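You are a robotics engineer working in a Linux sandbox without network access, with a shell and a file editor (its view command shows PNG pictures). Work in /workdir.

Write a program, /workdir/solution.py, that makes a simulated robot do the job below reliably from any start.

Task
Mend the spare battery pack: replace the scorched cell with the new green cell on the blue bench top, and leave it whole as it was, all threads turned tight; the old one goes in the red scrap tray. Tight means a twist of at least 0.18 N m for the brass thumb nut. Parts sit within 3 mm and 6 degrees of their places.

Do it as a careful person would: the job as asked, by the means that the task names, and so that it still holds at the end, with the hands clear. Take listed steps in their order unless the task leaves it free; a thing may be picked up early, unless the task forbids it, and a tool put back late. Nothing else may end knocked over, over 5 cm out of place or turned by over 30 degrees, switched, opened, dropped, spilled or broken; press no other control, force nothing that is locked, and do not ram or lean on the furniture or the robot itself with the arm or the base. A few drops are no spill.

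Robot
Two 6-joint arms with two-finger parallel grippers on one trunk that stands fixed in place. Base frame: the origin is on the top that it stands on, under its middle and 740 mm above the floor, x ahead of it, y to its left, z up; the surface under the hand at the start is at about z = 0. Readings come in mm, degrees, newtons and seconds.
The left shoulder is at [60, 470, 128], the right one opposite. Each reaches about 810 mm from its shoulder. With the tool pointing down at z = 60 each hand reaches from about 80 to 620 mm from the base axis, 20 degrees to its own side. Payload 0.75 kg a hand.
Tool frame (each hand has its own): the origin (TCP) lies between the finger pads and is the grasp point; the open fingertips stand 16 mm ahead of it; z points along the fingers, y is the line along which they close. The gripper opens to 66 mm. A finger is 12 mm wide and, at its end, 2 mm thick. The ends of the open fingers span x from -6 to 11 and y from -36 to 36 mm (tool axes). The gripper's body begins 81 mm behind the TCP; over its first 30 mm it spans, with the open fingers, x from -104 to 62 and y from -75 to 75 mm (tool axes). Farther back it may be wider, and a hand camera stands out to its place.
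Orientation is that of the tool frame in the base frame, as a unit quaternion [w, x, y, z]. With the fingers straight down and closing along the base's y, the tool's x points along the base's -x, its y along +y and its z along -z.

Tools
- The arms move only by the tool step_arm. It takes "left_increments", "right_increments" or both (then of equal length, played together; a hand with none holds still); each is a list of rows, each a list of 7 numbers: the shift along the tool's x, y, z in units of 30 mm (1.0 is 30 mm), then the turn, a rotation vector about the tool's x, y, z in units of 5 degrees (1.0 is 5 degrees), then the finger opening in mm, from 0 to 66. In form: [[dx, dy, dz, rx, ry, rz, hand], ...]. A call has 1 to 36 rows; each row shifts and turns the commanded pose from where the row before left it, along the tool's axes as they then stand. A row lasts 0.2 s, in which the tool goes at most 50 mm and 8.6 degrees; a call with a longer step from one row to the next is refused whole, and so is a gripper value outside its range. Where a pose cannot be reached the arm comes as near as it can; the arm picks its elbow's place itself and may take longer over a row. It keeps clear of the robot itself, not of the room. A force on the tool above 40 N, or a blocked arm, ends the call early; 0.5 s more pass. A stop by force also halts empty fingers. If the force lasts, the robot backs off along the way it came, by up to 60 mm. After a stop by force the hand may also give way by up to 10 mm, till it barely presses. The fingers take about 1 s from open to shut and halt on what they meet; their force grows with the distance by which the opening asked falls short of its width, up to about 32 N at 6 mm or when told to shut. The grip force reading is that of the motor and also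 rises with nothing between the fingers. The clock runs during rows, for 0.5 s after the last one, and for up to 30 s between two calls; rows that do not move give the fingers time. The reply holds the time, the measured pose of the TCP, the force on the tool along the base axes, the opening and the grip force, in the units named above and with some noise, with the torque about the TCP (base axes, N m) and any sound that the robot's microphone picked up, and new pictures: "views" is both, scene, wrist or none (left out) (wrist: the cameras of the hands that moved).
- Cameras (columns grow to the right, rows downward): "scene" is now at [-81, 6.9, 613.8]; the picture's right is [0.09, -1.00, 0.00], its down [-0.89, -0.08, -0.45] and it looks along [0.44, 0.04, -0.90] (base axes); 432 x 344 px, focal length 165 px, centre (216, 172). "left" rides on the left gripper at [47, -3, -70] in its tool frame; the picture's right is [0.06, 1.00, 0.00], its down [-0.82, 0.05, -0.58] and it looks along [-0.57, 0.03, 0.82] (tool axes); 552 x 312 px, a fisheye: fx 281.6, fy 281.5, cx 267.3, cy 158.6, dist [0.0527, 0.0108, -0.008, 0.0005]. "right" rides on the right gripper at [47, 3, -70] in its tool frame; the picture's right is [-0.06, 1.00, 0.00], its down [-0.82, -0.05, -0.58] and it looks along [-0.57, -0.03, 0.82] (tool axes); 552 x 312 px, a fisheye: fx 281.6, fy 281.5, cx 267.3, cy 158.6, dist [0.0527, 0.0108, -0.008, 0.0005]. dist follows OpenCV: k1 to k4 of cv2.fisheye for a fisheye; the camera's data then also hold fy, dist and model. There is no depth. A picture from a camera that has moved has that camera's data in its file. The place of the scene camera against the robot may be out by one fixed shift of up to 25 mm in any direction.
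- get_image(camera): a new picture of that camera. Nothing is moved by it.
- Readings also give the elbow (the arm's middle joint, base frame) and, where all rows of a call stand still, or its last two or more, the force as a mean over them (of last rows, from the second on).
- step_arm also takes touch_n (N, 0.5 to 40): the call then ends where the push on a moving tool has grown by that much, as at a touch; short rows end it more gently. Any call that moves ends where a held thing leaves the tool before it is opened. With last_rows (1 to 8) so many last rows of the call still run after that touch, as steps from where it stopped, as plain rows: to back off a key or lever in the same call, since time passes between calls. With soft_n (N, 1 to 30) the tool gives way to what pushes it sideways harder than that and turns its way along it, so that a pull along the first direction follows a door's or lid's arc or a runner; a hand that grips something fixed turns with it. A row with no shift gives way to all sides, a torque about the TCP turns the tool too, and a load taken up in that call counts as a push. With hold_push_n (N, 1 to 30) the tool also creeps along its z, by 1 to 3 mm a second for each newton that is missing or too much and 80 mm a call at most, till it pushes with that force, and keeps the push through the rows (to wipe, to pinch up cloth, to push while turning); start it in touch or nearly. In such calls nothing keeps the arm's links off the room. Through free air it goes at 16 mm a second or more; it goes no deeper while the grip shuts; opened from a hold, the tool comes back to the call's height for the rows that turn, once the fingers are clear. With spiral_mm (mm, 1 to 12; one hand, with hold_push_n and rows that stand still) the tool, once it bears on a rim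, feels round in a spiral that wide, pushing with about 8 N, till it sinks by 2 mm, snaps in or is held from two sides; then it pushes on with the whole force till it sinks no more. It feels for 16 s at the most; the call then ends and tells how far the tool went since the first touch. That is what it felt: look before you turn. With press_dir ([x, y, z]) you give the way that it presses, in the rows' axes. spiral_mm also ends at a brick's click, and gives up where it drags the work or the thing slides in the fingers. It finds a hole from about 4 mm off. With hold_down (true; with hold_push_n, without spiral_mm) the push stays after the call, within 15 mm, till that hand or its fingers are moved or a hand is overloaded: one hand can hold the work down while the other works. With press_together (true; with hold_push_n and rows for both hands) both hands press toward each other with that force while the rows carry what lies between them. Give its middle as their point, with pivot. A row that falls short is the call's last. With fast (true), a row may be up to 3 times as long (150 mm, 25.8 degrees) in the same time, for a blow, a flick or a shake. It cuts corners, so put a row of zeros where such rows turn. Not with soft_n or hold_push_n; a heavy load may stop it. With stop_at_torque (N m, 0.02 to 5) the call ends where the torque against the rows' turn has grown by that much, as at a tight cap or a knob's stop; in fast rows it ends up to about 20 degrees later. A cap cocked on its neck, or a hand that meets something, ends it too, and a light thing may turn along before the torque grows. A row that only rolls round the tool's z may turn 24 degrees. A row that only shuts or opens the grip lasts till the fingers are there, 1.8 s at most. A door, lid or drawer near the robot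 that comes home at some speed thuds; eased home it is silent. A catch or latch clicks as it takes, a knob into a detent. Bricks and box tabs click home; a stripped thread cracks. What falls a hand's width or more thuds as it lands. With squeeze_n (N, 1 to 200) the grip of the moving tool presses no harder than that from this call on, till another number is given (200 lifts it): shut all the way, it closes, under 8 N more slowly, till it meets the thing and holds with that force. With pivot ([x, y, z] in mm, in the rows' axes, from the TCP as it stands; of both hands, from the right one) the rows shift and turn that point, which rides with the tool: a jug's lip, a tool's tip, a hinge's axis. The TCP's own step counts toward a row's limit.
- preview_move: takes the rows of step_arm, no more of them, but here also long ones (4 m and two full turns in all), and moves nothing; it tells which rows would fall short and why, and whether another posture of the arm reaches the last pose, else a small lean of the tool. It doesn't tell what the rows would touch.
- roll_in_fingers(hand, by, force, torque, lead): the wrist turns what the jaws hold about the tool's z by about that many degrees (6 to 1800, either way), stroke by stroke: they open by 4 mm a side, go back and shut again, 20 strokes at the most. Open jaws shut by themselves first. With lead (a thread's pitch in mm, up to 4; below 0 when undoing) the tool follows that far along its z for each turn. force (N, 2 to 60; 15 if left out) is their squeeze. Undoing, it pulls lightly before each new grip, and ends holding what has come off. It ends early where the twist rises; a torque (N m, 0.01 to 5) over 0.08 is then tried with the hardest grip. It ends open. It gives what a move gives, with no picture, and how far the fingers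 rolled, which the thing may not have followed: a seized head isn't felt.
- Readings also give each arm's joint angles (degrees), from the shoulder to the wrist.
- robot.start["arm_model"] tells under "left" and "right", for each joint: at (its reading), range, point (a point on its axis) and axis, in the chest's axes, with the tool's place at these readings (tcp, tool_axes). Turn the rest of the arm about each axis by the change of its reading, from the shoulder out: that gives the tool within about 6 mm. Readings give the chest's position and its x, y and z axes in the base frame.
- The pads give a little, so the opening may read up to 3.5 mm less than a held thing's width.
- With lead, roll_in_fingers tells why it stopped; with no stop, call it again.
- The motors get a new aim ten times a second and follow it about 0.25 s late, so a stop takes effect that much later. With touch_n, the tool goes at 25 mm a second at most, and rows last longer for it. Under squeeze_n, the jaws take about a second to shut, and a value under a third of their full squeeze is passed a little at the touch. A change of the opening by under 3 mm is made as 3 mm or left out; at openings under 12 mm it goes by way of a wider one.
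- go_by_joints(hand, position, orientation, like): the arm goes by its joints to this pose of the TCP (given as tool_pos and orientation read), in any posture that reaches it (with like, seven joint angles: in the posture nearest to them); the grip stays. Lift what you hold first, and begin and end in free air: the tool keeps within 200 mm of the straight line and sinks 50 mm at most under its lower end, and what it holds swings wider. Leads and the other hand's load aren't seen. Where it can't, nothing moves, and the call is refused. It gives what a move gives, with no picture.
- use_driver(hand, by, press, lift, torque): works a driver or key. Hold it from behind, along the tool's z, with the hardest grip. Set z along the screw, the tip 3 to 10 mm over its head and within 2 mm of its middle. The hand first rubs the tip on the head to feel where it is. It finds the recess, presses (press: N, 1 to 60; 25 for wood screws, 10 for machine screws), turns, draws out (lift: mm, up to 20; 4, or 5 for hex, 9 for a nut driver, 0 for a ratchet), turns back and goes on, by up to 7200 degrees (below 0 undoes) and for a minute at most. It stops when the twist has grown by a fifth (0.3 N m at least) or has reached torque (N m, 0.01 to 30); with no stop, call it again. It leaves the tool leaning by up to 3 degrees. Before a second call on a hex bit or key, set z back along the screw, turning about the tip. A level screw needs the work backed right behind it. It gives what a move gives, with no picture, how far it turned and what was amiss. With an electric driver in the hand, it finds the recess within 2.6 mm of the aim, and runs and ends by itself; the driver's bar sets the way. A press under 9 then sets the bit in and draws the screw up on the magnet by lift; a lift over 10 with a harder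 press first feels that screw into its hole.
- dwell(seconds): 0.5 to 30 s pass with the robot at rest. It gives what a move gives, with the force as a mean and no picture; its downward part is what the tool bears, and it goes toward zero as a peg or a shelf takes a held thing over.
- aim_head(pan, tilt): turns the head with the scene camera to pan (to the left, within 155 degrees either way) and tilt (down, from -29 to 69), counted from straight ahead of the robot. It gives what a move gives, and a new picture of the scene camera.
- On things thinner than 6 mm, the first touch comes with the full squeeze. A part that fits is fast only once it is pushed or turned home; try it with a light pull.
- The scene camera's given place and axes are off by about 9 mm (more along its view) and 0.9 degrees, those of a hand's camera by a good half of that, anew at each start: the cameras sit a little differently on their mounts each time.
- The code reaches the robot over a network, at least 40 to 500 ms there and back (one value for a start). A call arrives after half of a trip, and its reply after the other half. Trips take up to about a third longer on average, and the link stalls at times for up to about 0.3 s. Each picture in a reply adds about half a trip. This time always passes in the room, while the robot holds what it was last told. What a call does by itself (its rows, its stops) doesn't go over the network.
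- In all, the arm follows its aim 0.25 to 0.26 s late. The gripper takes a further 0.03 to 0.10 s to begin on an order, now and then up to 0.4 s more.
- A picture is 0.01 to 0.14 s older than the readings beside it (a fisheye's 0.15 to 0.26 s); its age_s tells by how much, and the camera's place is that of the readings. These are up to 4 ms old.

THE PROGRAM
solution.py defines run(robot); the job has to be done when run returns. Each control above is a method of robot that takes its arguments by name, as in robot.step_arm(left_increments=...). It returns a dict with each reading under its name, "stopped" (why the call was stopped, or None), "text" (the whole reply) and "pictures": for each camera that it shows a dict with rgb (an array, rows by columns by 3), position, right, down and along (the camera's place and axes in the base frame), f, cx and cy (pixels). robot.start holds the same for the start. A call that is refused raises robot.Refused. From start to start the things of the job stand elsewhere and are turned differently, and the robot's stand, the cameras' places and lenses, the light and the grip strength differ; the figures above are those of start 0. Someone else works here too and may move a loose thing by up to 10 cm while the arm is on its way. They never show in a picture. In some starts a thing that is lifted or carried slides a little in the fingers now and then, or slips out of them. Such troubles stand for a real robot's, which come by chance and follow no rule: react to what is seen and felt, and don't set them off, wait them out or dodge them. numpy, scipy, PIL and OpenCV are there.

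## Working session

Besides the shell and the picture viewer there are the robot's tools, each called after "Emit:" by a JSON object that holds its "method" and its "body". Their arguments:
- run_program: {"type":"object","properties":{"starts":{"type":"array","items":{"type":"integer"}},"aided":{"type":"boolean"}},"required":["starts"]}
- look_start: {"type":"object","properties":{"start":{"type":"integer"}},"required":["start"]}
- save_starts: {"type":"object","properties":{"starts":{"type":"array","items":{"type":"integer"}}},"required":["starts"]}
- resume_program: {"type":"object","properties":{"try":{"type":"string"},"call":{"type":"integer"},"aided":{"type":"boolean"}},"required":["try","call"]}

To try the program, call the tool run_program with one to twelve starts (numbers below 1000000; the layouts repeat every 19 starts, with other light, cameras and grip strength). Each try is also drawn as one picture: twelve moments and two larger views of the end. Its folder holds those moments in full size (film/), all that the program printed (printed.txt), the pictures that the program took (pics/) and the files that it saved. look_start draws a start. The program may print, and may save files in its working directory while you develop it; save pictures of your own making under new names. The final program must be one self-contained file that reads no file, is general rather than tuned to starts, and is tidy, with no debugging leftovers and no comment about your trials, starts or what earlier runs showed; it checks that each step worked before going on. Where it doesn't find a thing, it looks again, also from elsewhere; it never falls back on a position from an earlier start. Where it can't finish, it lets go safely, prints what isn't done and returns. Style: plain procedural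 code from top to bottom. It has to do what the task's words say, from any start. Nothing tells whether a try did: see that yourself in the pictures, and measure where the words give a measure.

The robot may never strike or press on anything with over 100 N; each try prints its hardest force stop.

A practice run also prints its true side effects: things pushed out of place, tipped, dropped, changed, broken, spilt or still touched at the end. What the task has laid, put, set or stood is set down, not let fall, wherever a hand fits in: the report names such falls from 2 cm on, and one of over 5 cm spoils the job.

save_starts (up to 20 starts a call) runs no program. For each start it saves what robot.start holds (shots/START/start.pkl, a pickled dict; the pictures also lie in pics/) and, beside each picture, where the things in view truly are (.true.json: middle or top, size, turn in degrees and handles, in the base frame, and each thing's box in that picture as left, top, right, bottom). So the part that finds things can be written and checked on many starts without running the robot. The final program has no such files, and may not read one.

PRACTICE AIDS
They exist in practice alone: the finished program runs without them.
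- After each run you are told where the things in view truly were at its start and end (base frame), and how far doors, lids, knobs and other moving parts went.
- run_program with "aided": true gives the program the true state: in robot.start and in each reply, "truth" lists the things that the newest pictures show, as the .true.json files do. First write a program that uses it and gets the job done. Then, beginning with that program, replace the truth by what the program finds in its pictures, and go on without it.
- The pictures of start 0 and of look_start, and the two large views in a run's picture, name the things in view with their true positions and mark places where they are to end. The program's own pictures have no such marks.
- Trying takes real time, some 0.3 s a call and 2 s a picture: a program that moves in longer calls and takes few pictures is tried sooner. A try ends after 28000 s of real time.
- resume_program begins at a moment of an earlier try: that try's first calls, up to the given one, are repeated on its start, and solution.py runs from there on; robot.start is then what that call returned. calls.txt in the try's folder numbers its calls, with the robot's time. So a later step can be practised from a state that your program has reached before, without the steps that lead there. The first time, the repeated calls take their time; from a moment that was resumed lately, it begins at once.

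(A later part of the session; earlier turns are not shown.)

Emit:
{"method": "run_program", "body": {"starts": [0,2,3,4,9,12,13,14,15,16,17,18], "aided": true}}

```text
start 0: the program ran to its end; ended at 983 s after 511 calls; force stops 0; side effects: none; picture: runs/021_start0/film.png
truly, at the start (base frame, mm): battery pack base middle [175.0, 52.0, 63.0], turned -95.0 degrees; green cell middle [302.0, -79.0, 22.0], turned -90.0 degrees; battery pack hood middle [175.0, 52.0, 65.0], turned -95.0 degrees; brass thumb nut middle [183.0, 144.0, 124.0], turned -95.0 degrees; brass thumb nut middle [166.0, -39.0, 124.0], turned -95.0 degrees; scrap top [340.0, -205.0, 4.0], turned -90.0 degrees; battery leaflet middle [499.0, 217.0, 133.0], turned -82.0 degrees; red scrap tray middle [340.0, -205.0, 16.0], turned -90.0 degrees; bench meter range knob middle [474.0, 529.0, 50.0], turned to 0.0 degrees (shut 0.0, open 180.0)
truly, at the end (base frame, mm): battery pack base middle [175.0, 52.0, 63.0], turned -95.0 degrees; battery pack hood middle [175.0, 53.0, 65.0], turned -95.0 degrees; brass thumb nut middle [271.0, 463.0, 8.0], turned -107.0 degrees; brass thumb nut middle [166.0, -39.0, 124.0], turned -152.0 degrees; scorched cell middle [340.0, -199.0, 20.0], turned -60.0 degrees; scrap top [341.0, -207.0, 4.0], turned -90.0 degrees; bench meter range knob middle [474.0, 529.0, 50.0], turned to 0.0 degrees (shut 0.0, open 180.0); battery leaflet middle [499.0, 217.0, 133.0], turned -82.0 degrees; red scrap tray middle [341.0, -207.0, 16.0], turned -90.0 degrees; safety goggles middle [610.0, -370.0, 37.0], turned -115.0 degrees; bench meter middle [596.0, 600.0, 45.0], turned -85.0 degrees
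truly, parts that move: bench meter range knob turns from 0 (shut) to 180 (open) degrees: 0 at the start, 0 to 0 on the way, 0 at the end
0:0 1:38 2:93 3:149 4:171 5:194 6:217 7:225 8:267 9:319 10:347 11:376 12:413 Stopped: a nut does not turn tight. Not done: screw on a nut, screw on a nut.
end call 511 t 982.5

start 2: the program ran to its end; ended at 882 s after 416 calls; force stops 0; side effects: none; picture: runs/021_start2/film.png
truly, at the start (base frame, mm): battery pack base middle [140.0, 156.0, 63.0], turned -15.0 degrees; green cell middle [302.0, -79.0, 22.0], turned -90.0 degrees; battery pack hood middle [140.0, 156.0, 65.0], turned -15.0 degrees; brass thumb nut middle [51.0, 181.0, 124.0], turned -15.0 degrees; brass thumb nut middle [228.0, 132.0, 124.0], turned -15.0 degrees; scrap top [375.0, 38.0, 4.0], turned 11.0 degrees; bench meter range knob middle [474.0, 529.0, 50.0], turned to 0.0 degrees (shut 0.0, open 180.0); battery leaflet middle [578.0, 187.0, 133.0], turned -91.0 degrees; safety goggles middle [610.0, -370.0, 37.0], turned -115.0 degrees
truly, at the end (base frame, mm): battery pack base middle [140.0, 157.0, 63.0], turned -15.0 degrees; green cell middle [121.0, 162.0, 49.0], turned -15.0 degrees; green cell middle [159.0, 151.0, 49.0], turned -18.0 degrees; green cell middle [198.0, 141.0, 49.0], turned -15.0 degrees; yellow cell spacer middle [140.0, 157.0, 83.0], turned -15.0 degrees; contact board middle [140.0, 157.0, 96.0], turned -15.0 degrees; battery pack hood middle [336.0, 316.0, 51.0], turned -29.0 degrees; brass thumb nut middle [331.0, 545.0, 8.0], turned 104.0 degrees; brass thumb nut middle [205.0, 283.0, 8.0], turned -19.0 degrees; scorched cell middle [386.0, 50.0, 20.0], turned 42.0 degrees; scrap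 top [374.0, 37.0, 4.0], turned 11.0 degrees; bench meter range knob middle [474.0, 529.0, 50.0], turned to 0.0 degrees (shut 0.0, open 180.0); safety goggles middle [610.0, -370.0, 37.0], turned -115.0 degrees; bench meter middle [595.0, 600.0, 45.0], turned -85.0 degrees; battery leaflet middle [578.0, 187.0, 133.0], turned -91.0 degrees
truly, parts that move: bench meter range knob turns from 0 (shut) to 180 (open) degrees: 0 at the start, 0 to 0 on the way, 0 at the end
0:0 1:38 2:94 3:150 4:172 5:193 6:216 7:224 8:266 9:318 10:345 11:376 Stopped: the pack does not show beside the hood. Not done: put back the hood, screw on a nut, screw on a nut.
end call 416 t 881.9

start 3: the program ran to its end; ended at 1166 s after 578 calls; force stops 0; side effects: none; picture: runs/021_start3/film.png
truly, at the start (base frame, mm): battery pack base middle [155.0, 118.0, 63.0], turned -86.0 degrees; green cell middle [202.0, -79.0, 22.0], turned -90.0 degrees; battery pack hood middle [155.0, 118.0, 65.0], turned -86.0 degrees; brass thumb nut middle [149.0, 209.0, 124.0], turned -86.0 degrees; brass thumb nut middle [161.0, 26.0, 124.0], turned -86.0 degrees; scrap top [240.0, -205.0, 4.0], turned -90.0 degrees; battery leaflet middle [394.0, 236.0, 133.0], turned -104.0 degrees; bench meter range knob middle [374.0, 529.0, 50.0], turned to 0.0 degrees (shut 0.0, open 180.0); bench meter middle [495.0, 600.0, 45.0], turned -85.0 degrees; safety goggles middle [510.0, -370.0, 37.0], turned -115.0 degrees; red scrap tray middle [240.0, -205.0, 16.0], turned -90.0 degrees
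truly, at the end (base frame, mm): battery pack base middle [154.0, 118.0, 63.0], turned -86.0 degrees; battery pack hood middle [155.0, 117.0, 65.0], turned -86.0 degrees; brass thumb nut middle [149.0, 210.0, 124.0], turned -153.0 degrees; brass thumb nut middle [160.0, 26.0, 124.0], turned -150.0 degrees; scorched cell middle [244.0, -204.0, 20.0], turned -29.0 degrees; scrap top [240.0, -204.0, 4.0], turned -90.0 degrees; bench meter range knob middle [374.0, 529.0, 50.0], turned to 0.0 degrees (shut 0.0, open 180.0); battery leaflet middle [394.0, 236.0, 133.0], turned -104.0 degrees; safety goggles middle [510.0, -370.0, 37.0], turned -115.0 degrees; bench meter middle [495.0, 600.0, 45.0], turned -85.0 degrees; red scrap tray middle [240.0, -204.0, 16.0], turned -90.0 degrees
truly, parts that move: bench meter range knob turns from 0 (shut) to 180 (open) degrees: 0 at the start, 0 to 0 on the way, 0 at the end
0:0 1:38 2:94 3:149 4:171 5:192 6:216 7:225 8:275 9:326 10:357 11:386 12:423 13:501 The pack is mended.
end call 578 t 1165.8

start 4: the program ran to its end; ended at 902 s after 448 calls; force stops 0; side effects: none; picture: runs/021_start4/film.png
truly, at the start (base frame, mm): battery pack base middle [207.0, 92.0, 63.0], turned -51.0 degrees; green cell middle [252.0, -179.0, 22.0], turned -90.0 degrees; battery pack hood middle [207.0, 93.0, 65.0], turned -51.0 degrees; brass thumb nut middle [149.0, 164.0, 124.0], turned -51.0 degrees; brass thumb nut middle [264.0, 21.0, 124.0], turned -51.0 degrees; scrap top [290.0, -305.0, 4.0], turned -90.0 degrees; battery leaflet middle [546.0, 68.0, 133.0], turned -85.0 degrees; bench meter range knob middle [424.0, 429.0, 50.0], turned to 0.0 degrees (shut 0.0, open 180.0); red scrap tray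 middle [290.0, -305.0, 16.0], turned -90.0 degrees
truly, at the end (base frame, mm): battery pack base middle [207.0, 93.0, 63.0], turned -51.0 degrees; green cell middle [169.0, 140.0, 49.0], turned -51.0 degrees; green cell middle [194.0, 109.0, 49.0], turned -51.0 degrees; green cell middle [220.0, 78.0, 49.0], turned -53.0 degrees; green cell middle [245.0, 47.0, 49.0], turned -51.0 degrees; yellow cell spacer middle [207.0, 93.0, 83.0], turned -51.0 degrees; contact board middle [207.0, 93.0, 96.0], turned -51.0 degrees; battery pack hood middle [268.0, 239.0, 51.0], turned -31.0 degrees; brass thumb nut middle [319.0, 306.0, 8.0], turned -71.0 degrees; brass thumb nut middle [301.0, 110.0, 8.0], turned 51.0 degrees; scorched cell middle [292.0, -303.0, 20.0], turned -60.0 degrees; scrap top [292.0, -307.0, 4.0], turned -90.0 degrees; bench meter range knob middle [424.0, 429.0, 50.0], turned to 0.0 degrees (shut 0.0, open 180.0); red scrap tray middle [292.0, -307.0, 16.0], turned -90.0 degrees; safety goggles middle [560.0, -470.0, 37.0], turned -115.0 degrees; bench meter middle [545.0, 500.0, 45.0], turned -85.0 degrees
truly, parts that move: bench meter range knob turns from 0 (shut) to 180 (open) degrees: 0 at the start, 0 to 0 on the way, 0 at the end
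0:0 1:38 2:94 the nut slipped out of the left hand.
3:179 4:200 5:222 6:245 7:253 8:294 9:348 10:380 11:408 Stopped: the pack does not show beside the hood. Not done: put back the hood, screw on a nut, screw on a nut.
end call 448 t 902.2

start 9: the program ran to its end; ended at 866 s after 442 calls; force stops 0; side effects: none; picture: runs/021_start9/film.png
truly, at the start (base frame, mm): battery pack base middle [111.0, 149.0, 63.0], turned -84.0 degrees; green cell middle [102.0, -79.0, 22.0], turned -90.0 degrees; battery pack hood middle [111.0, 149.0, 65.0], turned -84.0 degrees; brass thumb nut middle [102.0, 241.0, 124.0], turned -84.0 degrees; brass thumb nut middle [121.0, 58.0, 124.0], turned -84.0 degrees; scrap top [140.0, -205.0, 4.0], turned -90.0 degrees; battery leaflet middle [402.0, 197.0, 133.0], turned -87.0 degrees; bench meter range knob middle [274.0, 529.0, 50.0], turned to 0.0 degrees (shut 0.0, open 180.0); bench meter middle [395.0, 600.0, 45.0], turned -85.0 degrees; safety goggles middle [410.0, -370.0, 37.0], turned -115.0 degrees; red scrap tray middle [140.0, -205.0, 16.0], turned -90.0 degrees
truly, at the end (base frame, mm): battery pack base middle [112.0, 149.0, 63.0], turned -84.0 degrees; green cell middle [105.0, 209.0, 49.0], turned -84.0 degrees; green cell middle [109.0, 169.0, 49.0], turned -84.0 degrees; green cell middle [114.0, 129.0, 49.0], turned -87.0 degrees; green cell middle [118.0, 90.0, 49.0], turned -84.0 degrees; yellow cell spacer middle [112.0, 149.0, 83.0], turned -84.0 degrees; contact board middle [112.0, 150.0, 96.0], turned -84.0 degrees; battery pack hood middle [236.0, 120.0, 51.0], turned -89.0 degrees; brass thumb nut middle [-176.0, 355.0, 8.0], turned -155.0 degrees; brass thumb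 nut middle [224.0, 280.0, 8.0], turned -96.0 degrees; scorched cell middle [140.0, -202.0, 20.0], turned -30.0 degrees; scrap top [140.0, -205.0, 4.0], turned -90.0 degrees; bench meter range knob middle [274.0, 529.0, 50.0], turned to 0.0 degrees (shut 0.0, open 180.0); safety goggles middle [410.0, -370.0, 37.0], turned -115.0 degrees; bench meter middle [395.0, 600.0, 45.0], turned -85.0 degrees; battery leaflet middle [402.0, 197.0, 133.0], turned -87.0 degrees
truly, parts that move: bench meter range knob turns from 0 (shut) to 180 (open) degrees: 0 at the start, 0 to 0 on the way, 0 at the end
0:0 1:38 2:93 3:166 4:188 5:211 6:236 7:244 8:287 9:339 10:370 11:399 Stopped: the pack does not show beside the hood. Not done: put back the hood, screw on a nut, screw on a nut.
end call 442 t 865.8

start 12: the program ran to its end; ended at 675 s after 364 calls; force stops 3, the hardest at 49 N; side effects: none; picture: runs/021_start12/film.png
truly, at the start (base frame, mm): battery pack base middle [48.0, 194.0, 63.0], turned -112.0 degrees; green cell middle [102.0, -79.0, 22.0], turned -90.0 degrees; battery pack hood middle [48.0, 194.0, 65.0], turned -112.0 degrees; brass thumb nut middle [82.0, 280.0, 124.0], turned -112.0 degrees; brass thumb nut middle [14.0, 109.0, 124.0], turned -112.0 degrees; scrap top [140.0, -205.0, 4.0], turned -90.0 degrees; safety goggles middle [410.0, -370.0, 37.0], turned -115.0 degrees; bench meter range knob middle [274.0, 529.0, 50.0], turned to 0.0 degrees (shut 0.0, open 180.0); bench meter middle [395.0, 600.0, 45.0], turned -85.0 degrees; battery leaflet middle [390.0, 28.0, 133.0], turned -96.0 degrees; red scrap tray middle [140.0, -205.0, 16.0], turned -90.0 degrees
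truly, at the end (base frame, mm): battery pack base middle [46.0, 194.0, 63.0], turned -110.0 degrees; green cell middle [67.0, 250.0, 49.0], turned -110.0 degrees; green cell middle [53.0, 213.0, 49.0], turned -110.0 degrees; green cell middle [102.0, -79.0, 22.0], turned -90.0 degrees; green cell middle [25.0, 138.0, 49.0], turned -110.0 degrees; yellow cell spacer middle [-130.0, 210.0, 7.0], turned -124.0 degrees; contact board middle [210.0, 183.0, 11.0], turned -79.0 degrees; battery pack hood middle [374.0, 381.0, 51.0], turned -19.0 degrees; brass thumb nut middle [273.0, 312.0, 8.0], turned -62.0 degrees; brass thumb nut middle [-180.0, 312.0, 8.0], turned 90.0 degrees; scorched cell middle [-121.0, -209.0, 16.0], turned 30.0 degrees; scrap top [146.0, -189.0, 4.0], turned -91.0 degrees; bench meter range knob middle [274.0, 529.0, 50.0], turned to 0.0 degrees (shut 0.0, open 180.0); safety goggles middle [410.0, -370.0, 37.0], turned -115.0 degrees; bench meter middle [395.0, 600.0, 45.0], turned -85.0 degrees; red scrap tray middle [146.0, -189.0, 16.0], turned -91.0 degrees
truly, parts that move: bench meter range knob turns from 0 (shut) to 180 (open) degrees: 0 at the start, 0 to 0 on the way, 0 at the end
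0:0 1:38 2:147 3:203 4:226 5:248 6:271 7:279 Stopped: the right arm is held up on its way. Not done: scrap the old cell, fit the new cell, put back the spacer, put back the board, put back the hood, screw on a nut, screw on a nut.
end call 364 t 675.1

start 13: the program ran to its end; ended at 830 s after 429 calls; force stops 0; side effects: none; picture: runs/021_start13/film.png
truly, at the start (base frame, mm): battery pack base middle [267.0, 160.0, 63.0], turned -64.0 degrees; green cell middle [252.0, -79.0, 22.0], turned -90.0 degrees; battery pack hood middle [267.0, 160.0, 65.0], turned -64.0 degrees; brass thumb nut middle [226.0, 242.0, 124.0], turned -64.0 degrees; brass thumb nut middle [308.0, 77.0, 124.0], turned -64.0 degrees; scrap top [290.0, -205.0, 4.0], turned -90.0 degrees; bench meter range knob middle [424.0, 529.0, 50.0], turned to 0.0 degrees (shut 0.0, open 180.0); battery leaflet middle [526.0, 123.0, 133.0], turned -85.0 degrees; safety goggles middle [560.0, -370.0, 37.0], turned -115.0 degrees; red scrap tray middle [290.0, -205.0, 16.0], turned -90.0 degrees; bench meter middle [545.0, 600.0, 45.0], turned -85.0 degrees
truly, at the end (base frame, mm): battery pack base middle [267.0, 160.0, 63.0], turned -64.0 degrees; green cell middle [240.0, 214.0, 49.0], turned -64.0 degrees; green cell middle [258.0, 178.0, 49.0], turned -64.0 degrees; green cell middle [275.0, 142.0, 49.0], turned -67.0 degrees; green cell middle [293.0, 106.0, 49.0], turned -64.0 degrees; yellow cell spacer middle [267.0, 160.0, 83.0], turned -64.0 degrees; contact board middle [266.0, 160.0, 96.0], turned -64.0 degrees; battery pack hood middle [383.0, 430.0, 51.0], turned -15.0 degrees; brass thumb nut middle [323.0, 349.0, 8.0], turned -18.0 degrees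; scorched cell middle [290.0, -202.0, 20.0], turned -30.0 degrees; scrap top [290.0, -205.0, 4.0], turned -90.0 degrees; bench meter range knob middle [424.0, 529.0, 50.0], turned to 0.0 degrees (shut 0.0, open 180.0); safety goggles middle [560.0, -370.0, 37.0], turned -115.0 degrees; red scrap tray middle [290.0, -205.0, 16.0], turned -90.0 degrees; bench meter middle [545.0, 600.0, 45.0], turned -85.0 degrees
truly, parts that move: bench meter range knob turns from 0 (shut) to 180 (open) degrees: 0 at the start, 0 to 0 on the way, 0 at the end
0:0 1:38 2:94 3:150 4:172 5:193 6:218 7:226 8:276 9:330 10:358 11:388 Stopped: the pack does not show beside the hood. Not done: put back the hood, screw on a nut, screw on a nut.
end call 429 t 829.9

start 14: the program ran to its end; ended at 871 s after 428 calls; force stops 0; side effects: none; picture: runs/021_start14/film.png
truly, at the start (base frame, mm): battery pack base middle [269.0, 181.0, 63.0], turned -25.0 degrees; green cell middle [302.0, -79.0, 22.0], turned -90.0 degrees; battery pack hood middle [269.0, 181.0, 65.0], turned -25.0 degrees; brass thumb nut middle [185.0, 220.0, 124.0], turned -25.0 degrees; brass thumb nut middle [352.0, 143.0, 124.0], turned -25.0 degrees; scrap top [340.0, -205.0, 4.0], turned -90.0 degrees; red scrap tray middle [340.0, -205.0, 16.0], turned -90.0 degrees; safety goggles middle [610.0, -370.0, 37.0], turned -115.0 degrees; battery leaflet middle [592.0, 74.0, 133.0], turned -81.0 degrees; bench meter middle [595.0, 600.0, 45.0], turned -85.0 degrees
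truly, at the end (base frame, mm): battery pack base middle [269.0, 182.0, 63.0], turned -25.0 degrees; green cell middle [214.0, 207.0, 49.0], turned -25.0 degrees; green cell middle [251.0, 190.0, 49.0], turned -25.0 degrees; green cell middle [287.0, 174.0, 49.0], turned -29.0 degrees; green cell middle [323.0, 157.0, 49.0], turned -25.0 degrees; yellow cell spacer middle [268.0, 182.0, 83.0], turned -25.0 degrees; contact board middle [268.0, 182.0, 96.0], turned -25.0 degrees; battery pack hood middle [375.0, 392.0, 51.0], turned -15.0 degrees; brass thumb nut middle [364.0, 501.0, 8.0], turned -5.0 degrees; brass thumb nut middle [344.0, 302.0, 8.0], turned -48.0 degrees; scorched cell middle [345.0, -207.0, 20.0], turned -61.0 degrees; scrap top [342.0, -207.0, 4.0], turned -90.0 degrees; bench meter range knob middle [474.0, 529.0, 50.0], turned to 0.0 degrees (shut 0.0, open 180.0); red scrap tray middle [342.0, -207.0, 16.0], turned -90.0 degrees; safety goggles middle [610.0, -370.0, 37.0], turned -115.0 degrees; bench meter middle [595.0, 600.0, 45.0], turned -85.0 degrees
truly, parts that move: bench meter range knob turns from 0 (shut) to 180 (open) degrees: 0 at the start, 0 to 0 on the way, 0 at the end
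0:0 1:38 2:94 3:150 4:174 5:195 6:218 7:226 8:276 9:331 10:358 11:388 Stopped: the pack does not show beside the hood. Not done: put back the hood, screw on a nut, screw on a nut.
end call 428 t 871.0

start 15: the program ran to its end; ended at 968 s after 426 calls; force stops 0; side effects: none; picture: runs/021_start15/film.png
truly, at the start (base frame, mm): battery pack base middle [163.0, 1.0, 63.0], turned -96.0 degrees; green cell middle [302.0, -179.0, 22.0], turned -90.0 degrees; battery pack hood middle [163.0, 1.0, 65.0], turned -96.0 degrees; brass thumb nut middle [173.0, 93.0, 124.0], turned -96.0 degrees; brass thumb nut middle [154.0, -90.0, 124.0], turned -96.0 degrees; scrap top [323.0, -84.0, 4.0], turned -91.0 degrees; red scrap tray middle [323.0, -84.0, 16.0], turned -91.0 degrees; battery leaflet middle [543.0, -86.0, 133.0], turned -88.0 degrees; bench meter range knob middle [474.0, 429.0, 50.0], turned to 0.0 degrees (shut 0.0, open 180.0)
truly, at the end (base frame, mm): battery pack base middle [163.0, 1.0, 63.0], turned -96.0 degrees; green cell middle [170.0, 61.0, 49.0], turned -96.0 degrees; green cell middle [166.0, 21.0, 49.0], turned -96.0 degrees; green cell middle [161.0, -19.0, 49.0], turned -98.0 degrees; green cell middle [157.0, -58.0, 49.0], turned -96.0 degrees; yellow cell spacer middle [163.0, 2.0, 83.0], turned -96.0 degrees; contact board middle [163.0, 2.0, 96.0], turned -96.0 degrees; battery pack hood middle [281.0, 239.0, 51.0], turned -45.0 degrees; brass thumb nut middle [310.0, 499.0, 8.0], turned -64.0 degrees; brass thumb nut middle [351.0, -341.0, 8.0], turned 166.0 degrees; scorched cell middle [321.0, -81.0, 20.0], turned -31.0 degrees; scrap top [323.0, -84.0, 4.0], turned -91.0 degrees; bench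 meter range knob middle [474.0, 429.0, 50.0], turned to 0.0 degrees (shut 0.0, open 180.0); safety goggles middle [610.0, -470.0, 37.0], turned -115.0 degrees; bench meter middle [596.0, 500.0, 45.0], turned -85.0 degrees
truly, parts that move: bench meter range knob turns from 0 (shut) to 180 (open) degrees: 0 at the start, 0 to 0 on the way, 0 at the end
0:0 1:38 2:93 3:150 4:171 5:192 6:215 7:223 8:265 9:325 10:354 11:384 Stopped: the pack does not show beside the hood. Not done: put back the hood, screw on a nut, screw on a nut.
end call 426 t 968.3

start 16: the program ran to its end; ended at 811 s after 414 calls; force stops 0; side effects: none; picture: runs/021_start16/film.png
truly, at the start (base frame, mm): battery pack base middle [202.0, 102.0, 63.0], turned -80.0 degrees; green cell middle [152.0, -129.0, 22.0], turned -90.0 degrees; battery pack hood middle [202.0, 102.0, 65.0], turned -80.0 degrees; brass thumb nut middle [185.0, 193.0, 124.0], turned -80.0 degrees; brass thumb nut middle [219.0, 12.0, 124.0], turned -80.0 degrees; scrap top [190.0, -255.0, 4.0], turned -90.0 degrees; battery leaflet middle [411.0, 108.0, 133.0], turned -86.0 degrees; red scrap tray middle [190.0, -255.0, 16.0], turned -90.0 degrees; bench meter range knob middle [324.0, 479.0, 50.0], turned to 0.0 degrees (shut 0.0, open 180.0); safety goggles middle [460.0, -420.0, 37.0], turned -115.0 degrees
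truly, at the end (base frame, mm): battery pack base middle [202.0, 102.0, 63.0], turned -80.0 degrees; green cell middle [191.0, 161.0, 49.0], turned -80.0 degrees; green cell middle [198.0, 122.0, 49.0], turned -80.0 degrees; green cell middle [206.0, 82.0, 49.0], turned -86.0 degrees; green cell middle [213.0, 43.0, 49.0], turned -80.0 degrees; yellow cell spacer middle [202.0, 102.0, 83.0], turned -79.0 degrees; contact board middle [202.0, 103.0, 96.0], turned -79.0 degrees; battery pack hood middle [-133.0, 208.0, 51.0], turned -88.0 degrees; brass thumb nut middle [-42.0, 200.0, 8.0], turned 177.0 degrees; brass thumb nut middle [-43.0, 280.0, 8.0], turned 173.0 degrees; scorched cell middle [191.0, -252.0, 20.0], turned -30.0 degrees; scrap top [190.0, -255.0, 4.0], turned -90.0 degrees; safety goggles middle [460.0, -420.0, 37.0], turned -115.0 degrees; red scrap tray middle [190.0, -255.0, 16.0], turned -90.0 degrees; battery leaflet middle [411.0, 108.0, 133.0], turned -86.0 degrees
truly, parts that move: bench meter range knob turns from 0 (shut) to 180 (open) degrees: 0 at the start, 0 to 0 on the way, 0 at the end
0:0 1:38 2:94 3:149 4:171 5:193 6:216 7:224 8:265 9:317 10:345 11:372 Stopped: the pack does not show beside the hood. Not done: put back the hood, screw on a nut, screw on a nut.
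end call 414 t 810.8

start 17: the program ran to its end; ended at 1181 s after 616 calls; force stops 0; side effects: none; picture: runs/021_start17/film.png
truly, at the start (base frame, mm): battery pack base middle [182.0, -8.0, 63.0], turned -88.0 degrees; green cell middle [152.0, -179.0, 22.0], turned -90.0 degrees; battery pack hood middle [182.0, -8.0, 65.0], turned -88.0 degrees; brass thumb nut middle [178.0, 84.0, 124.0], turned -88.0 degrees; brass thumb nut middle [185.0, -100.0, 124.0], turned -88.0 degrees; scrap top [190.0, -305.0, 4.0], turned -90.0 degrees; battery leaflet middle [406.0, 85.0, 133.0], turned -95.0 degrees; red scrap tray middle [190.0, -305.0, 16.0], turned -90.0 degrees; safety goggles middle [460.0, -470.0, 37.0], turned -115.0 degrees; bench meter range knob middle [324.0, 429.0, 50.0], turned to 0.0 degrees (shut 0.0, open 180.0)
truly, at the end (base frame, mm): battery pack base middle [182.0, -8.0, 63.0], turned -88.0 degrees; battery pack hood middle [181.0, -10.0, 65.0], turned -88.0 degrees; brass thumb nut middle [178.0, 84.0, 124.0], turned -174.0 degrees; brass thumb nut middle [185.0, -100.0, 124.0], turned -167.0 degrees; scorched cell middle [193.0, -305.0, 20.0], turned -30.0 degrees; scrap top [190.0, -305.0, 4.0], turned -90.0 degrees; bench meter range knob middle [324.0, 429.0, 50.0], turned to 0.0 degrees (shut 0.0, open 180.0); bench meter middle [446.0, 500.0, 45.0], turned -85.0 degrees; safety goggles middle [460.0, -470.0, 37.0], turned -115.0 degrees; red scrap tray middle [190.0, -305.0, 16.0], turned -90.0 degrees; battery leaflet middle [406.0, 85.0, 133.0], turned -95.0 degrees
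truly, parts that move: bench meter range knob turns from 0 (shut) to 180 (open) degrees: 0 at the start, 0 to 0 on the way, 0 at the end
0:0 1:38 2:93 3:151 4:173 5:194 6:217 7:225 8:265 9:322 10:352 11:382 12:418 13:512 Stopped: row 1 steps farther than a row can; nothing moved. Not done: screw on a nut.
end call 615 t 1181.2

start 18: the program ran to its end; ended at 490 s after 212 calls; force stops 0; side effects: none; picture: runs/021_start18/film.png
truly, at the start (base frame, mm): battery pack base middle [160.0, 133.0, 63.0], turned -120.0 degrees; green cell middle [252.0, -129.0, 22.0], turned -90.0 degrees; battery pack hood middle [160.0, 133.0, 65.0], turned -120.0 degrees; brass thumb nut middle [206.0, 213.0, 124.0], turned -120.0 degrees; brass thumb nut middle [113.0, 54.0, 124.0], turned -120.0 degrees; scrap top [290.0, -255.0, 4.0], turned -90.0 degrees; bench meter range knob middle [424.0, 479.0, 50.0], turned to 0.0 degrees (shut 0.0, open 180.0); safety goggles middle [560.0, -420.0, 37.0], turned -115.0 degrees; red scrap tray middle [290.0, -255.0, 16.0], turned -90.0 degrees; bench meter middle [545.0, 550.0, 45.0], turned -85.0 degrees
truly, at the end (base frame, mm): battery pack base middle [160.0, 133.0, 63.0], turned -120.0 degrees; green cell middle [252.0, -129.0, 22.0], turned -90.0 degrees; battery pack hood middle [159.0, 135.0, 65.0], turned -120.0 degrees; brass thumb nut middle [247.0, 333.0, 8.0], turned -146.0 degrees; brass thumb nut middle [317.0, 304.0, 8.0], turned -75.0 degrees; scrap top [290.0, -255.0, 4.0], turned -90.0 degrees; bench meter range knob middle [424.0, 479.0, 50.0], turned to 0.0 degrees (shut 0.0, open 180.0); red scrap tray middle [290.0, -255.0, 16.0], turned -90.0 degrees; safety goggles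 middle [560.0, -420.0, 37.0], turned -115.0 degrees; bench meter middle [545.0, 550.0, 45.0], turned -85.0 degrees
truly, parts that move: bench meter range knob turns from 0 (shut) to 180 (open) degrees: 0 at the start, 0 to 0 on the way, 0 at the end
0:0 1:38 2:114 3:169 the hood slipped out of the left hand.
4:186 Stopped: the pack cannot be found. Not done: take off the board, take off the spacer, find the scorched cell and the tray, scrap the old cell, fit the new cell, put back the spacer, put back the board, put back the hood, screw on a nut, screw on a nut.
end call 212 t 490.1
```

```bash
cd /workdir; ls; ls runs/021* | head -50; wc -l src/*.py dev/*.py
```

```text
dev
pics
runs
shots
solution.py
src
start0
runs/021_start0:
calls.txt
film
film.png
job0.pkl
job1.pkl
job10.pkl
job11.pkl
job12.pkl
job2.pkl
job3.pkl
job4.pkl
job5.pkl
job6.pkl
job7.pkl
job8.pkl
job9.pkl
log.txt
pics
pics.pkl
printed.txt
solution.py
trace.pkl

runs/021_start12:
calls.txt
film
film.png
job0.pkl
job1.pkl
job2.pkl
job3.pkl
job4.pkl
job5.pkl
job6.pkl
job7.pkl
log.txt
pics
pics.pkl
printed.txt
solution.py
trace.pkl

runs/021_start13:
calls.txt
film
film.png
job0.pkl
job1.pkl
job10.pkl
     8 src/_head.py
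    60 src/a_geom.py
   178 src/b_edges.py
    32 src/c_parts.py
   108 src/d_arm.py
    81 src/e_vision.py
   166 src/f_find.py
   168 src/g_motion.py
   157 src/h_survey.py
   240 src/i_handle.py
   111 src/j_nuts.py
   147 src/k_cells.py
   135 src/l_run.py
    17 dev/an.py
     9 dev/build.py
    47 dev/core.py
    13 dev/core0.py
     7 dev/crop.py
    53 dev/devlog.py
    25 dev/dims.py
    20 dev/e1.py
    24 dev/e2.py
     9 dev/ed.py
    92 dev/edge.py
    15 dev/kin.py
    29 dev/lay.py
    38 dev/lib0.py
    49 dev/lib1.py
   122 dev/lib2.py
    30 dev/lib3.py
    14 dev/lint.py
    19 dev/mont.py
    15 dev/plot.py
     4 dev/sf.py
     6 dev/t1.py
    12 dev/t10.py
    16 dev/t11.py
    13 dev/t12.py
    10 dev/t13.py
    22 dev/t14.py
    11 dev/t15.py
    27 dev/t2.py
    13 dev/t20.py
    24 dev/t21.py
    11 dev/t22.py
    12 dev/t23.py
    14 dev/t24.py
    20 dev/t25.py
    14 dev/t26.py
     7 dev/t27.py
     8 dev/t28.py
    37 dev/t3.py
    13 dev/t30.py
    15 dev/t31.py
     5 dev/t32.py
    16 dev/t33.py
    14 dev/t34.py
    14 dev/t35.py
    30 dev/t36.py
    22 dev/t4.py
    14 dev/t5.py
    25 dev/t6.py
    17 dev/t7.py
    22 dev/t8.py
     5 dev/t9.py
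     4 dev/tr.py
    41 dev/vis.py
  2776 total
```

```bash
cd /workdir; cat src/_head.py src/a_geom.py src/b_edges.py src/c_parts.py
```

```text
from types import SimpleNamespace as Record

import cv2
import numpy as np
from numpy.linalg import inv, norm
from scipy.spatial.transform import Rotation


# ------------------------------------------------------------------ geometry
# Poses are 4 x 4 matrices in millimetres; angles are in degrees.

def rotation(vector):
    return cv2.Rodrigues(np.radians(np.asarray(vector, float)))[0]


def rotation_vector(matrix):
    return Rotation.from_matrix(matrix[:3, :3]).as_rotvec(degrees=True)


def pose(position=(0, 0, 0), turn=(0, 0, 0)):
    """A pose from a position and a rotation (a vector or a matrix)."""
    result = np.eye(4)
    result[:3, :3] = turn if np.ndim(turn) == 2 else rotation(turn)
    result[:3, 3] = position
    return result


def flat(x, y, z=0.0, yaw=0.0):
    return pose((x, y, z), (0, 0, yaw))


def nudged(base, step):
    """The pose after a shift and a turn (six numbers) along its own axes."""
    return base @ pose(step[:3], step[3:])


def difference(base, other):
    """The six numbers that nudge base onto other."""
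    between = inv(base) @ other
    return np.r_[between[:3, 3], rotation_vector(between)]


def raised(base, height):
    return flat(0, 0, height) @ base


def placed(base, points):
    return np.asarray(points, float) @ base[:3, :3].T + base[:3, 3]


def heading(base):
    return np.degrees(np.arctan2(base[1, 0], base[0, 0]))


def wrapped(angle):
    return (angle + 180) % 360 - 180


def tool_pose(position, yaw, pitch=0.0):
    """Fingers down, the camera looking toward yaw; pitch swings the fingers that way."""
    return flat(*position, yaw) @ pose(turn=(0, 180 - pitch, 0))


def squared(matrix):
    left, _, right = np.linalg.svd(np.array(matrix, float))
    return left @ right


# ------------------------------------------------------------------ shapes and their edges
# A shape is a list of upright blocks with rounded corners; one without height is a mark.
# A block's weight tells how much its edges count in a fit.

NEAR_REACHES, WIDE_REACHES = (6, 4, 3, 2, 2), (11, 8, 5, 3.5, 2.5, 2, 2)


def block(half_x, half_y, corner, bottom, top, colour=None, x=0.0, weight=1.0):
    return Record(half=np.array([half_x, half_y], float), corner=corner, bottom=bottom, top=top,
                  colour=colour, middle=np.array([x, 0.0]), weight=weight)


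def disc(radius, bottom, top, colour=None, x=0.0, weight=1.0):
    return block(radius, radius, radius, bottom, top, colour, x, weight)


def lifted(shape, height, x=0.0, weight=1.0):
    return [Record(**{**vars(b), "bottom": b.bottom + height, "top": b.top + height,
                      "middle": b.middle + (x, 0), "weight": b.weight * weight}) for b in shape]


def outline(b, spacing):
    """Points round a block and their outward normals, in plan."""
    inner = b.half - b.corner
    count = max(3, int(np.pi / 2 * b.corner / spacing * 1.5))
    points, normals = [], []
    for quarter, signs in enumerate(((1, 1), (-1, 1), (-1, -1), (1, -1))):
        angles = (quarter + (np.arange(count) + 0.5) / count) * np.pi / 2
        arc = np.c_[np.cos(angles), np.sin(angles)]
        side = np.array([-np.sin(quarter * np.pi / 2), np.cos(quarter * np.pi / 2)])
        length = 2 * inner[quarter % 2]
        steps = int(length / spacing)
        along = np.outer((np.arange(steps) + 0.5) * length / max(steps, 1), (-side[1], side[0]))
        points += [inner * signs + b.corner * arc, inner * signs + b.corner * side + along]
        normals += [arc, np.tile(side, (steps, 1))]
    return np.vstack(points) + b.middle, np.vstack(normals)


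def hidden_by(b, points, eye):
    """Which points does the block hide from the eye?"""
    rays = eye - points
    rays[np.abs(rays) < 1e-9] = 1e-9
    low = (np.r_[b.middle - b.half, b.bottom] + 0.05 - points) / rays
    high = (np.r_[b.middle + b.half, b.top] - 0.05 - points) / rays
    enter, leave = np.minimum(low, high).max(1), np.maximum(low, high).min(1)
    if b.corner == b.half[0]:
        offset = points[:, :2] - b.middle
        square = (rays[:, :2] ** 2).sum(1)
        nearest = -(offset * rays[:, :2]).sum(1) / square
        depth = nearest ** 2 - ((offset ** 2).sum(1) - b.corner ** 2) / square
        enter = np.maximum(enter, nearest - np.sqrt(np.maximum(depth, 0)))
        leave = np.minimum(leave, nearest + np.sqrt(np.maximum(depth, 0)))
    return (leave > np.maximum(enter, 0) + 1e-6) & (enter < 1)


def visible_edges(shape, eye, spacing=2.5):
    """Points on the outlines and marks that the eye sees, with their directions and weights."""
    found = []
    for b in shape:
        if not b.weight:
            continue
        plan, normals = outline(b, spacing)
        facing = ((eye[:2] - plan) * normals).sum(1) > 0
        along = np.c_[-normals[:, 1], normals[:, 0], np.zeros(len(plan))]
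        rims = [(b.top, facing != (eye[2] > b.top)), (b.bottom, facing != (eye[2] < b.bottom))]
        if b.top == b.bottom:
            rims = [(b.top, np.ones(len(plan), bool))]
        points = [np.c_[plan, np.full(len(plan), z)][shown] for z, shown in rims]
        directions = [along[shown] for _, shown in rims]
        heights = np.arange(b.bottom + spacing / 2, b.top, spacing)
        for k in np.flatnonzero(facing != np.roll(facing, 1)):
            centre = plan[k] - b.corner * normals[k]
            to_eye = eye[:2] - centre
            angle = np.arctan2(to_eye[1], to_eye[0]) + (-1 if facing[k] else 1) * np.arccos(
                min(1.0, b.corner / norm(to_eye)))
            rim = centre + b.corner * np.array([np.cos(angle), np.sin(angle)])
            points.append(np.c_[np.tile(rim, (len(heights), 1)), heights])
            directions.append(np.tile((0.0, 0.0, 1.0), (len(heights), 1)))
        points, directions = np.vstack(points), np.vstack(directions)
        shown = np.ones(len(points), bool)
        for other in shape:
            if other is not b and other.top > other.bottom:
                shown &= ~hidden_by(other, points, eye)
        found.append((points[shown], directions[shown], np.full(shown.sum(), b.weight)))
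    return [np.concatenate(part) for part in zip(*found)]


def project(picture, points):
    """Pixels of points given in the camera's axes."""
    lens = picture.lens
    radius = np.hypot(points[..., 0], points[..., 1]) + 1e-9
    if lens.get("model") == "fisheye":
        angle = np.arctan2(radius, points[..., 2])
        spread = angle * np.polyval([*lens["dist"][::-1], 1], np.minimum(angle, 1.4) ** 2)
    else:
        spread = radius / np.maximum(points[..., 2], 1e-3)
    focal = (lens["f"], lens.get("fy", lens["f"]))
    return points[..., :2] * (spread / radius)[..., None] * focal + (lens["cx"], lens["cy"])


def sample(image, pixels):
    grid = np.clip(pixels, -1e4, 1e4).astype(np.float32)
    return cv2.remap(image, grid if grid.ndim == 3 else grid[:, None], None, cv2.INTER_LINEAR)


def nearest_edges(picture, pixels, normals, reach):
    """How far along each normal the likeliest edge lies, how strong it is and whether it can be seen."""
    steps = np.arange(-reach - 1, reach + 1.01, 0.5)
    lines = pixels[:, None] + steps[:, None] * normals[:, None]
    across = (normals[:, ::-1] * (1.2, -1.2))[:, None]
    profile = sum(sample(picture.rgb, lines + side * across) for side in (-1, 0, 1)) / 3
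    slope = norm(profile[:, 2:] - profile[:, :-2], axis=2)
    steps, clear = steps[1:-1], sample(picture.clear, lines)[:, 1:-1] > 0.99
    peak = np.zeros_like(clear)
    peak[:, 1:-1] = (slope[:, 1:-1] >= slope[:, :-2]) & (slope[:, 1:-1] > slope[:, 2:])
    merit = (peak & clear) * np.sqrt(slope) * np.exp(-(steps / reach) ** 2)
    rows, best = np.arange(len(pixels)), np.clip(merit.argmax(1), 1, len(steps) - 2)
    before, top, after = (slope[rows, best + k] for k in (-1, 0, 1))
    offset = steps[best] + np.clip((before - after) / np.minimum(before - 2 * top + after, -1e-6), -2, 2) / 4
    return offset, top * (merit[rows, best] > 0), clear[:, len(steps) // 2]


def edge_pixels(picture, relative, points, directions):
    """Where edge points fall in the picture, and the directions across them there."""
    pixels = project(picture, placed(relative, points))
    tangents = project(picture, placed(relative, points + 0.1 * directions)) - pixels
    return pixels, tangents[:, ::-1] * (1, -1) / (norm(tangents, axis=1, keepdims=True) + 1e-12)


def slide_to_edges(picture, shape, relative):
    """The shift along a long shape's x that best brings its crosswise edges onto the picture's."""
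    points, directions, _ = visible_edges(shape, inv(relative)[:3, 3])
    crosswise = abs(directions[:, 0]) < 0.7
    shifts, scores = np.arange(-60, 60.1, 1.0), []
    for shift in shifts:
        pixels, normals = edge_pixels(picture, relative, points[crosswise] + (shift, 0, 0), directions[crosswise])
        step = norm(sample(picture.rgb, pixels + 1.5 * normals) - sample(picture.rgb, pixels - 1.5 * normals), axis=2)
        scores.append(((np.minimum(step / 25, 1) - 0.5) * sample(picture.clear, pixels)).sum())
    return shifts[np.argmax(scores)]


def fit_edges(picture, edges_for, seen_from, prior, covariance, start=None, reaches=NEAR_REACHES):
    """Adjust a state so that a shape's edges lie on the picture's.

    seen_from(state) is the shape's pose in the camera's axes, edges_for(eye) its edges.
    """
    stiffness = inv(covariance)
    state = np.array(prior if start is None else start, float)
    result = Record(state=state, covariance=covariance, support=0.0, share=0.0)
    for reach in reaches:
        relative = seen_from(state)
        points, directions, worth = edges_for(inv(relative)[:3, 3])
        if len(points) < 8:
            return result
        pixels, normals = edge_pixels(picture, relative, points, directions)
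        offsets, strength, clear = nearest_edges(picture, pixels, normals, reach)
        used = clear & (strength > 2.5)
        if used.sum() < 8:
            return result
        by_pose = np.stack([((project(picture, placed(nudged(relative, step), points)) - pixels)
                             * normals).sum(1) for step in np.eye(6) * 0.01], 1) / 0.01
        by_state = np.stack([difference(relative, seen_from(state + step))
                             for step in np.eye(len(state)) * 0.01], 1) / 0.01
        slopes, width = by_pose @ by_state, max(0.6, 0.3 * reach)
        trust = used * worth * np.minimum(strength / 12, 1) / width ** 2 / max(2, worth[used].sum() / 60)
        change = np.zeros(len(state))
        for _ in range(5):
            weights = trust / (1 + ((offsets - slopes @ change) / width) ** 2) ** 2
            normal = slopes.T @ (slopes * weights[:, None]) + stiffness
            change = np.linalg.solve(normal, slopes.T @ (weights * offsets) - stiffness @ (state - prior))
        state = state + change
    agree = used * np.exp(-((offsets - slopes @ change) / 1.3) ** 2) * np.minimum(strength / 6, 1)
    crosswise = clear & (abs(directions[:, 0]) < 0.7)
    share = min(agree.sum() / clear.sum(), (agree[crosswise].sum() + 2) / (crosswise.sum() + 2))
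    strain = (state - prior) @ stiffness @ (state - prior)
    return Record(state=state, covariance=inv(normal), share=share, support=share * agree.sum() - strain)



# ------------------------------------------------------------------ the things of the job
# Each shape has its origin under its middle and its x along its length.

STUD_X, STUD_TOP, CUP_TOP = (-92.0, 92.0), 126.0, 28.0
SLOT_X = (-60.0, -20.0, 20.0, 60.0)
SEAT = {"cell": 14.0, "spacer": 76.0, "board": 84.7, "hood": 14.0, "nut": 116.0}
CELL_LENGTH, CRADLE_HEIGHT, TRAY_FLOOR = 70.0, 22.0, 4.0
NUT_REST = 122.0
LYING = pose(turn=(0, 90, 0)) @ flat(0, 0, -CELL_LENGTH / 2)

NUT = [disc(13, 5, 15.35), disc(12.5, 15.5, 15.5, "yellow", weight=0), disc(3.15, 16, 16, weight=2)]
HOOD = [block(110.6, 27.5, 4.4, 0.4, 102, "grey"), *(disc(3.7, 102, 102, x=x) for x in STUD_X)]
BOARD = [block(102.8, 18.9, 3.4, 5.3, 6.4, "green"), block(15.5, 12, 0.5, 6.4, 22.5, weight=0.4),
         *(disc(3.6, 6.4, 6.4, x=x) for x in STUD_X)]
SPACER = [block(105, 22, 4.6, 0.2, 13.4, "yellow"), *(disc(9.3, 13.4, 13.4, x=x) for x in SLOT_X),
          *(disc(3.5, 13.4, 13.4, x=x) for x in STUD_X)]
NEW_CELL = [disc(16, 0.6, 55, "green"), disc(16, 55, 69.4, "red"), disc(13, 0, 0.6), disc(7, 69.4, 70.2)]
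OLD_CELL = [disc(16, 0.6, 69.4, "brown")]
TRAY = [block(65, 55, 10, 1, 32, "red")]
BASE = [block(119.9, 45.8, 3.6, 3.3, 12, "dark"), *(disc(2.65, 14, STUD_TOP, x=x) for x in STUD_X),
        *(disc(18.7, 14, CUP_TOP, x=x, weight=0) for x in SLOT_X)]

# How each is held from above: the tool's height over its foot, its width, the opening that frees it, its top,
# and how high over its seat it first meets the studs or the cup's rim.
GRIPS = {name: Record(height=height, width=width, opening=opening, top=top, entry=entry)
         for name, height, width, opening, top, entry in (("nut", 20, 26, 42, 16, 4),
                                                          ("hood", 95, 55, 66, 102, 13),
                                                          ("board", 26.5, 24, 42, 23, 36.5),
                                                          ("spacer", 18.5, 44, 60, 14, 42),
                                                          ("old cell", 65, 32, 46, 70, 14),
                                                          ("new cell", 65, 32, 46, 70, 14))}
```

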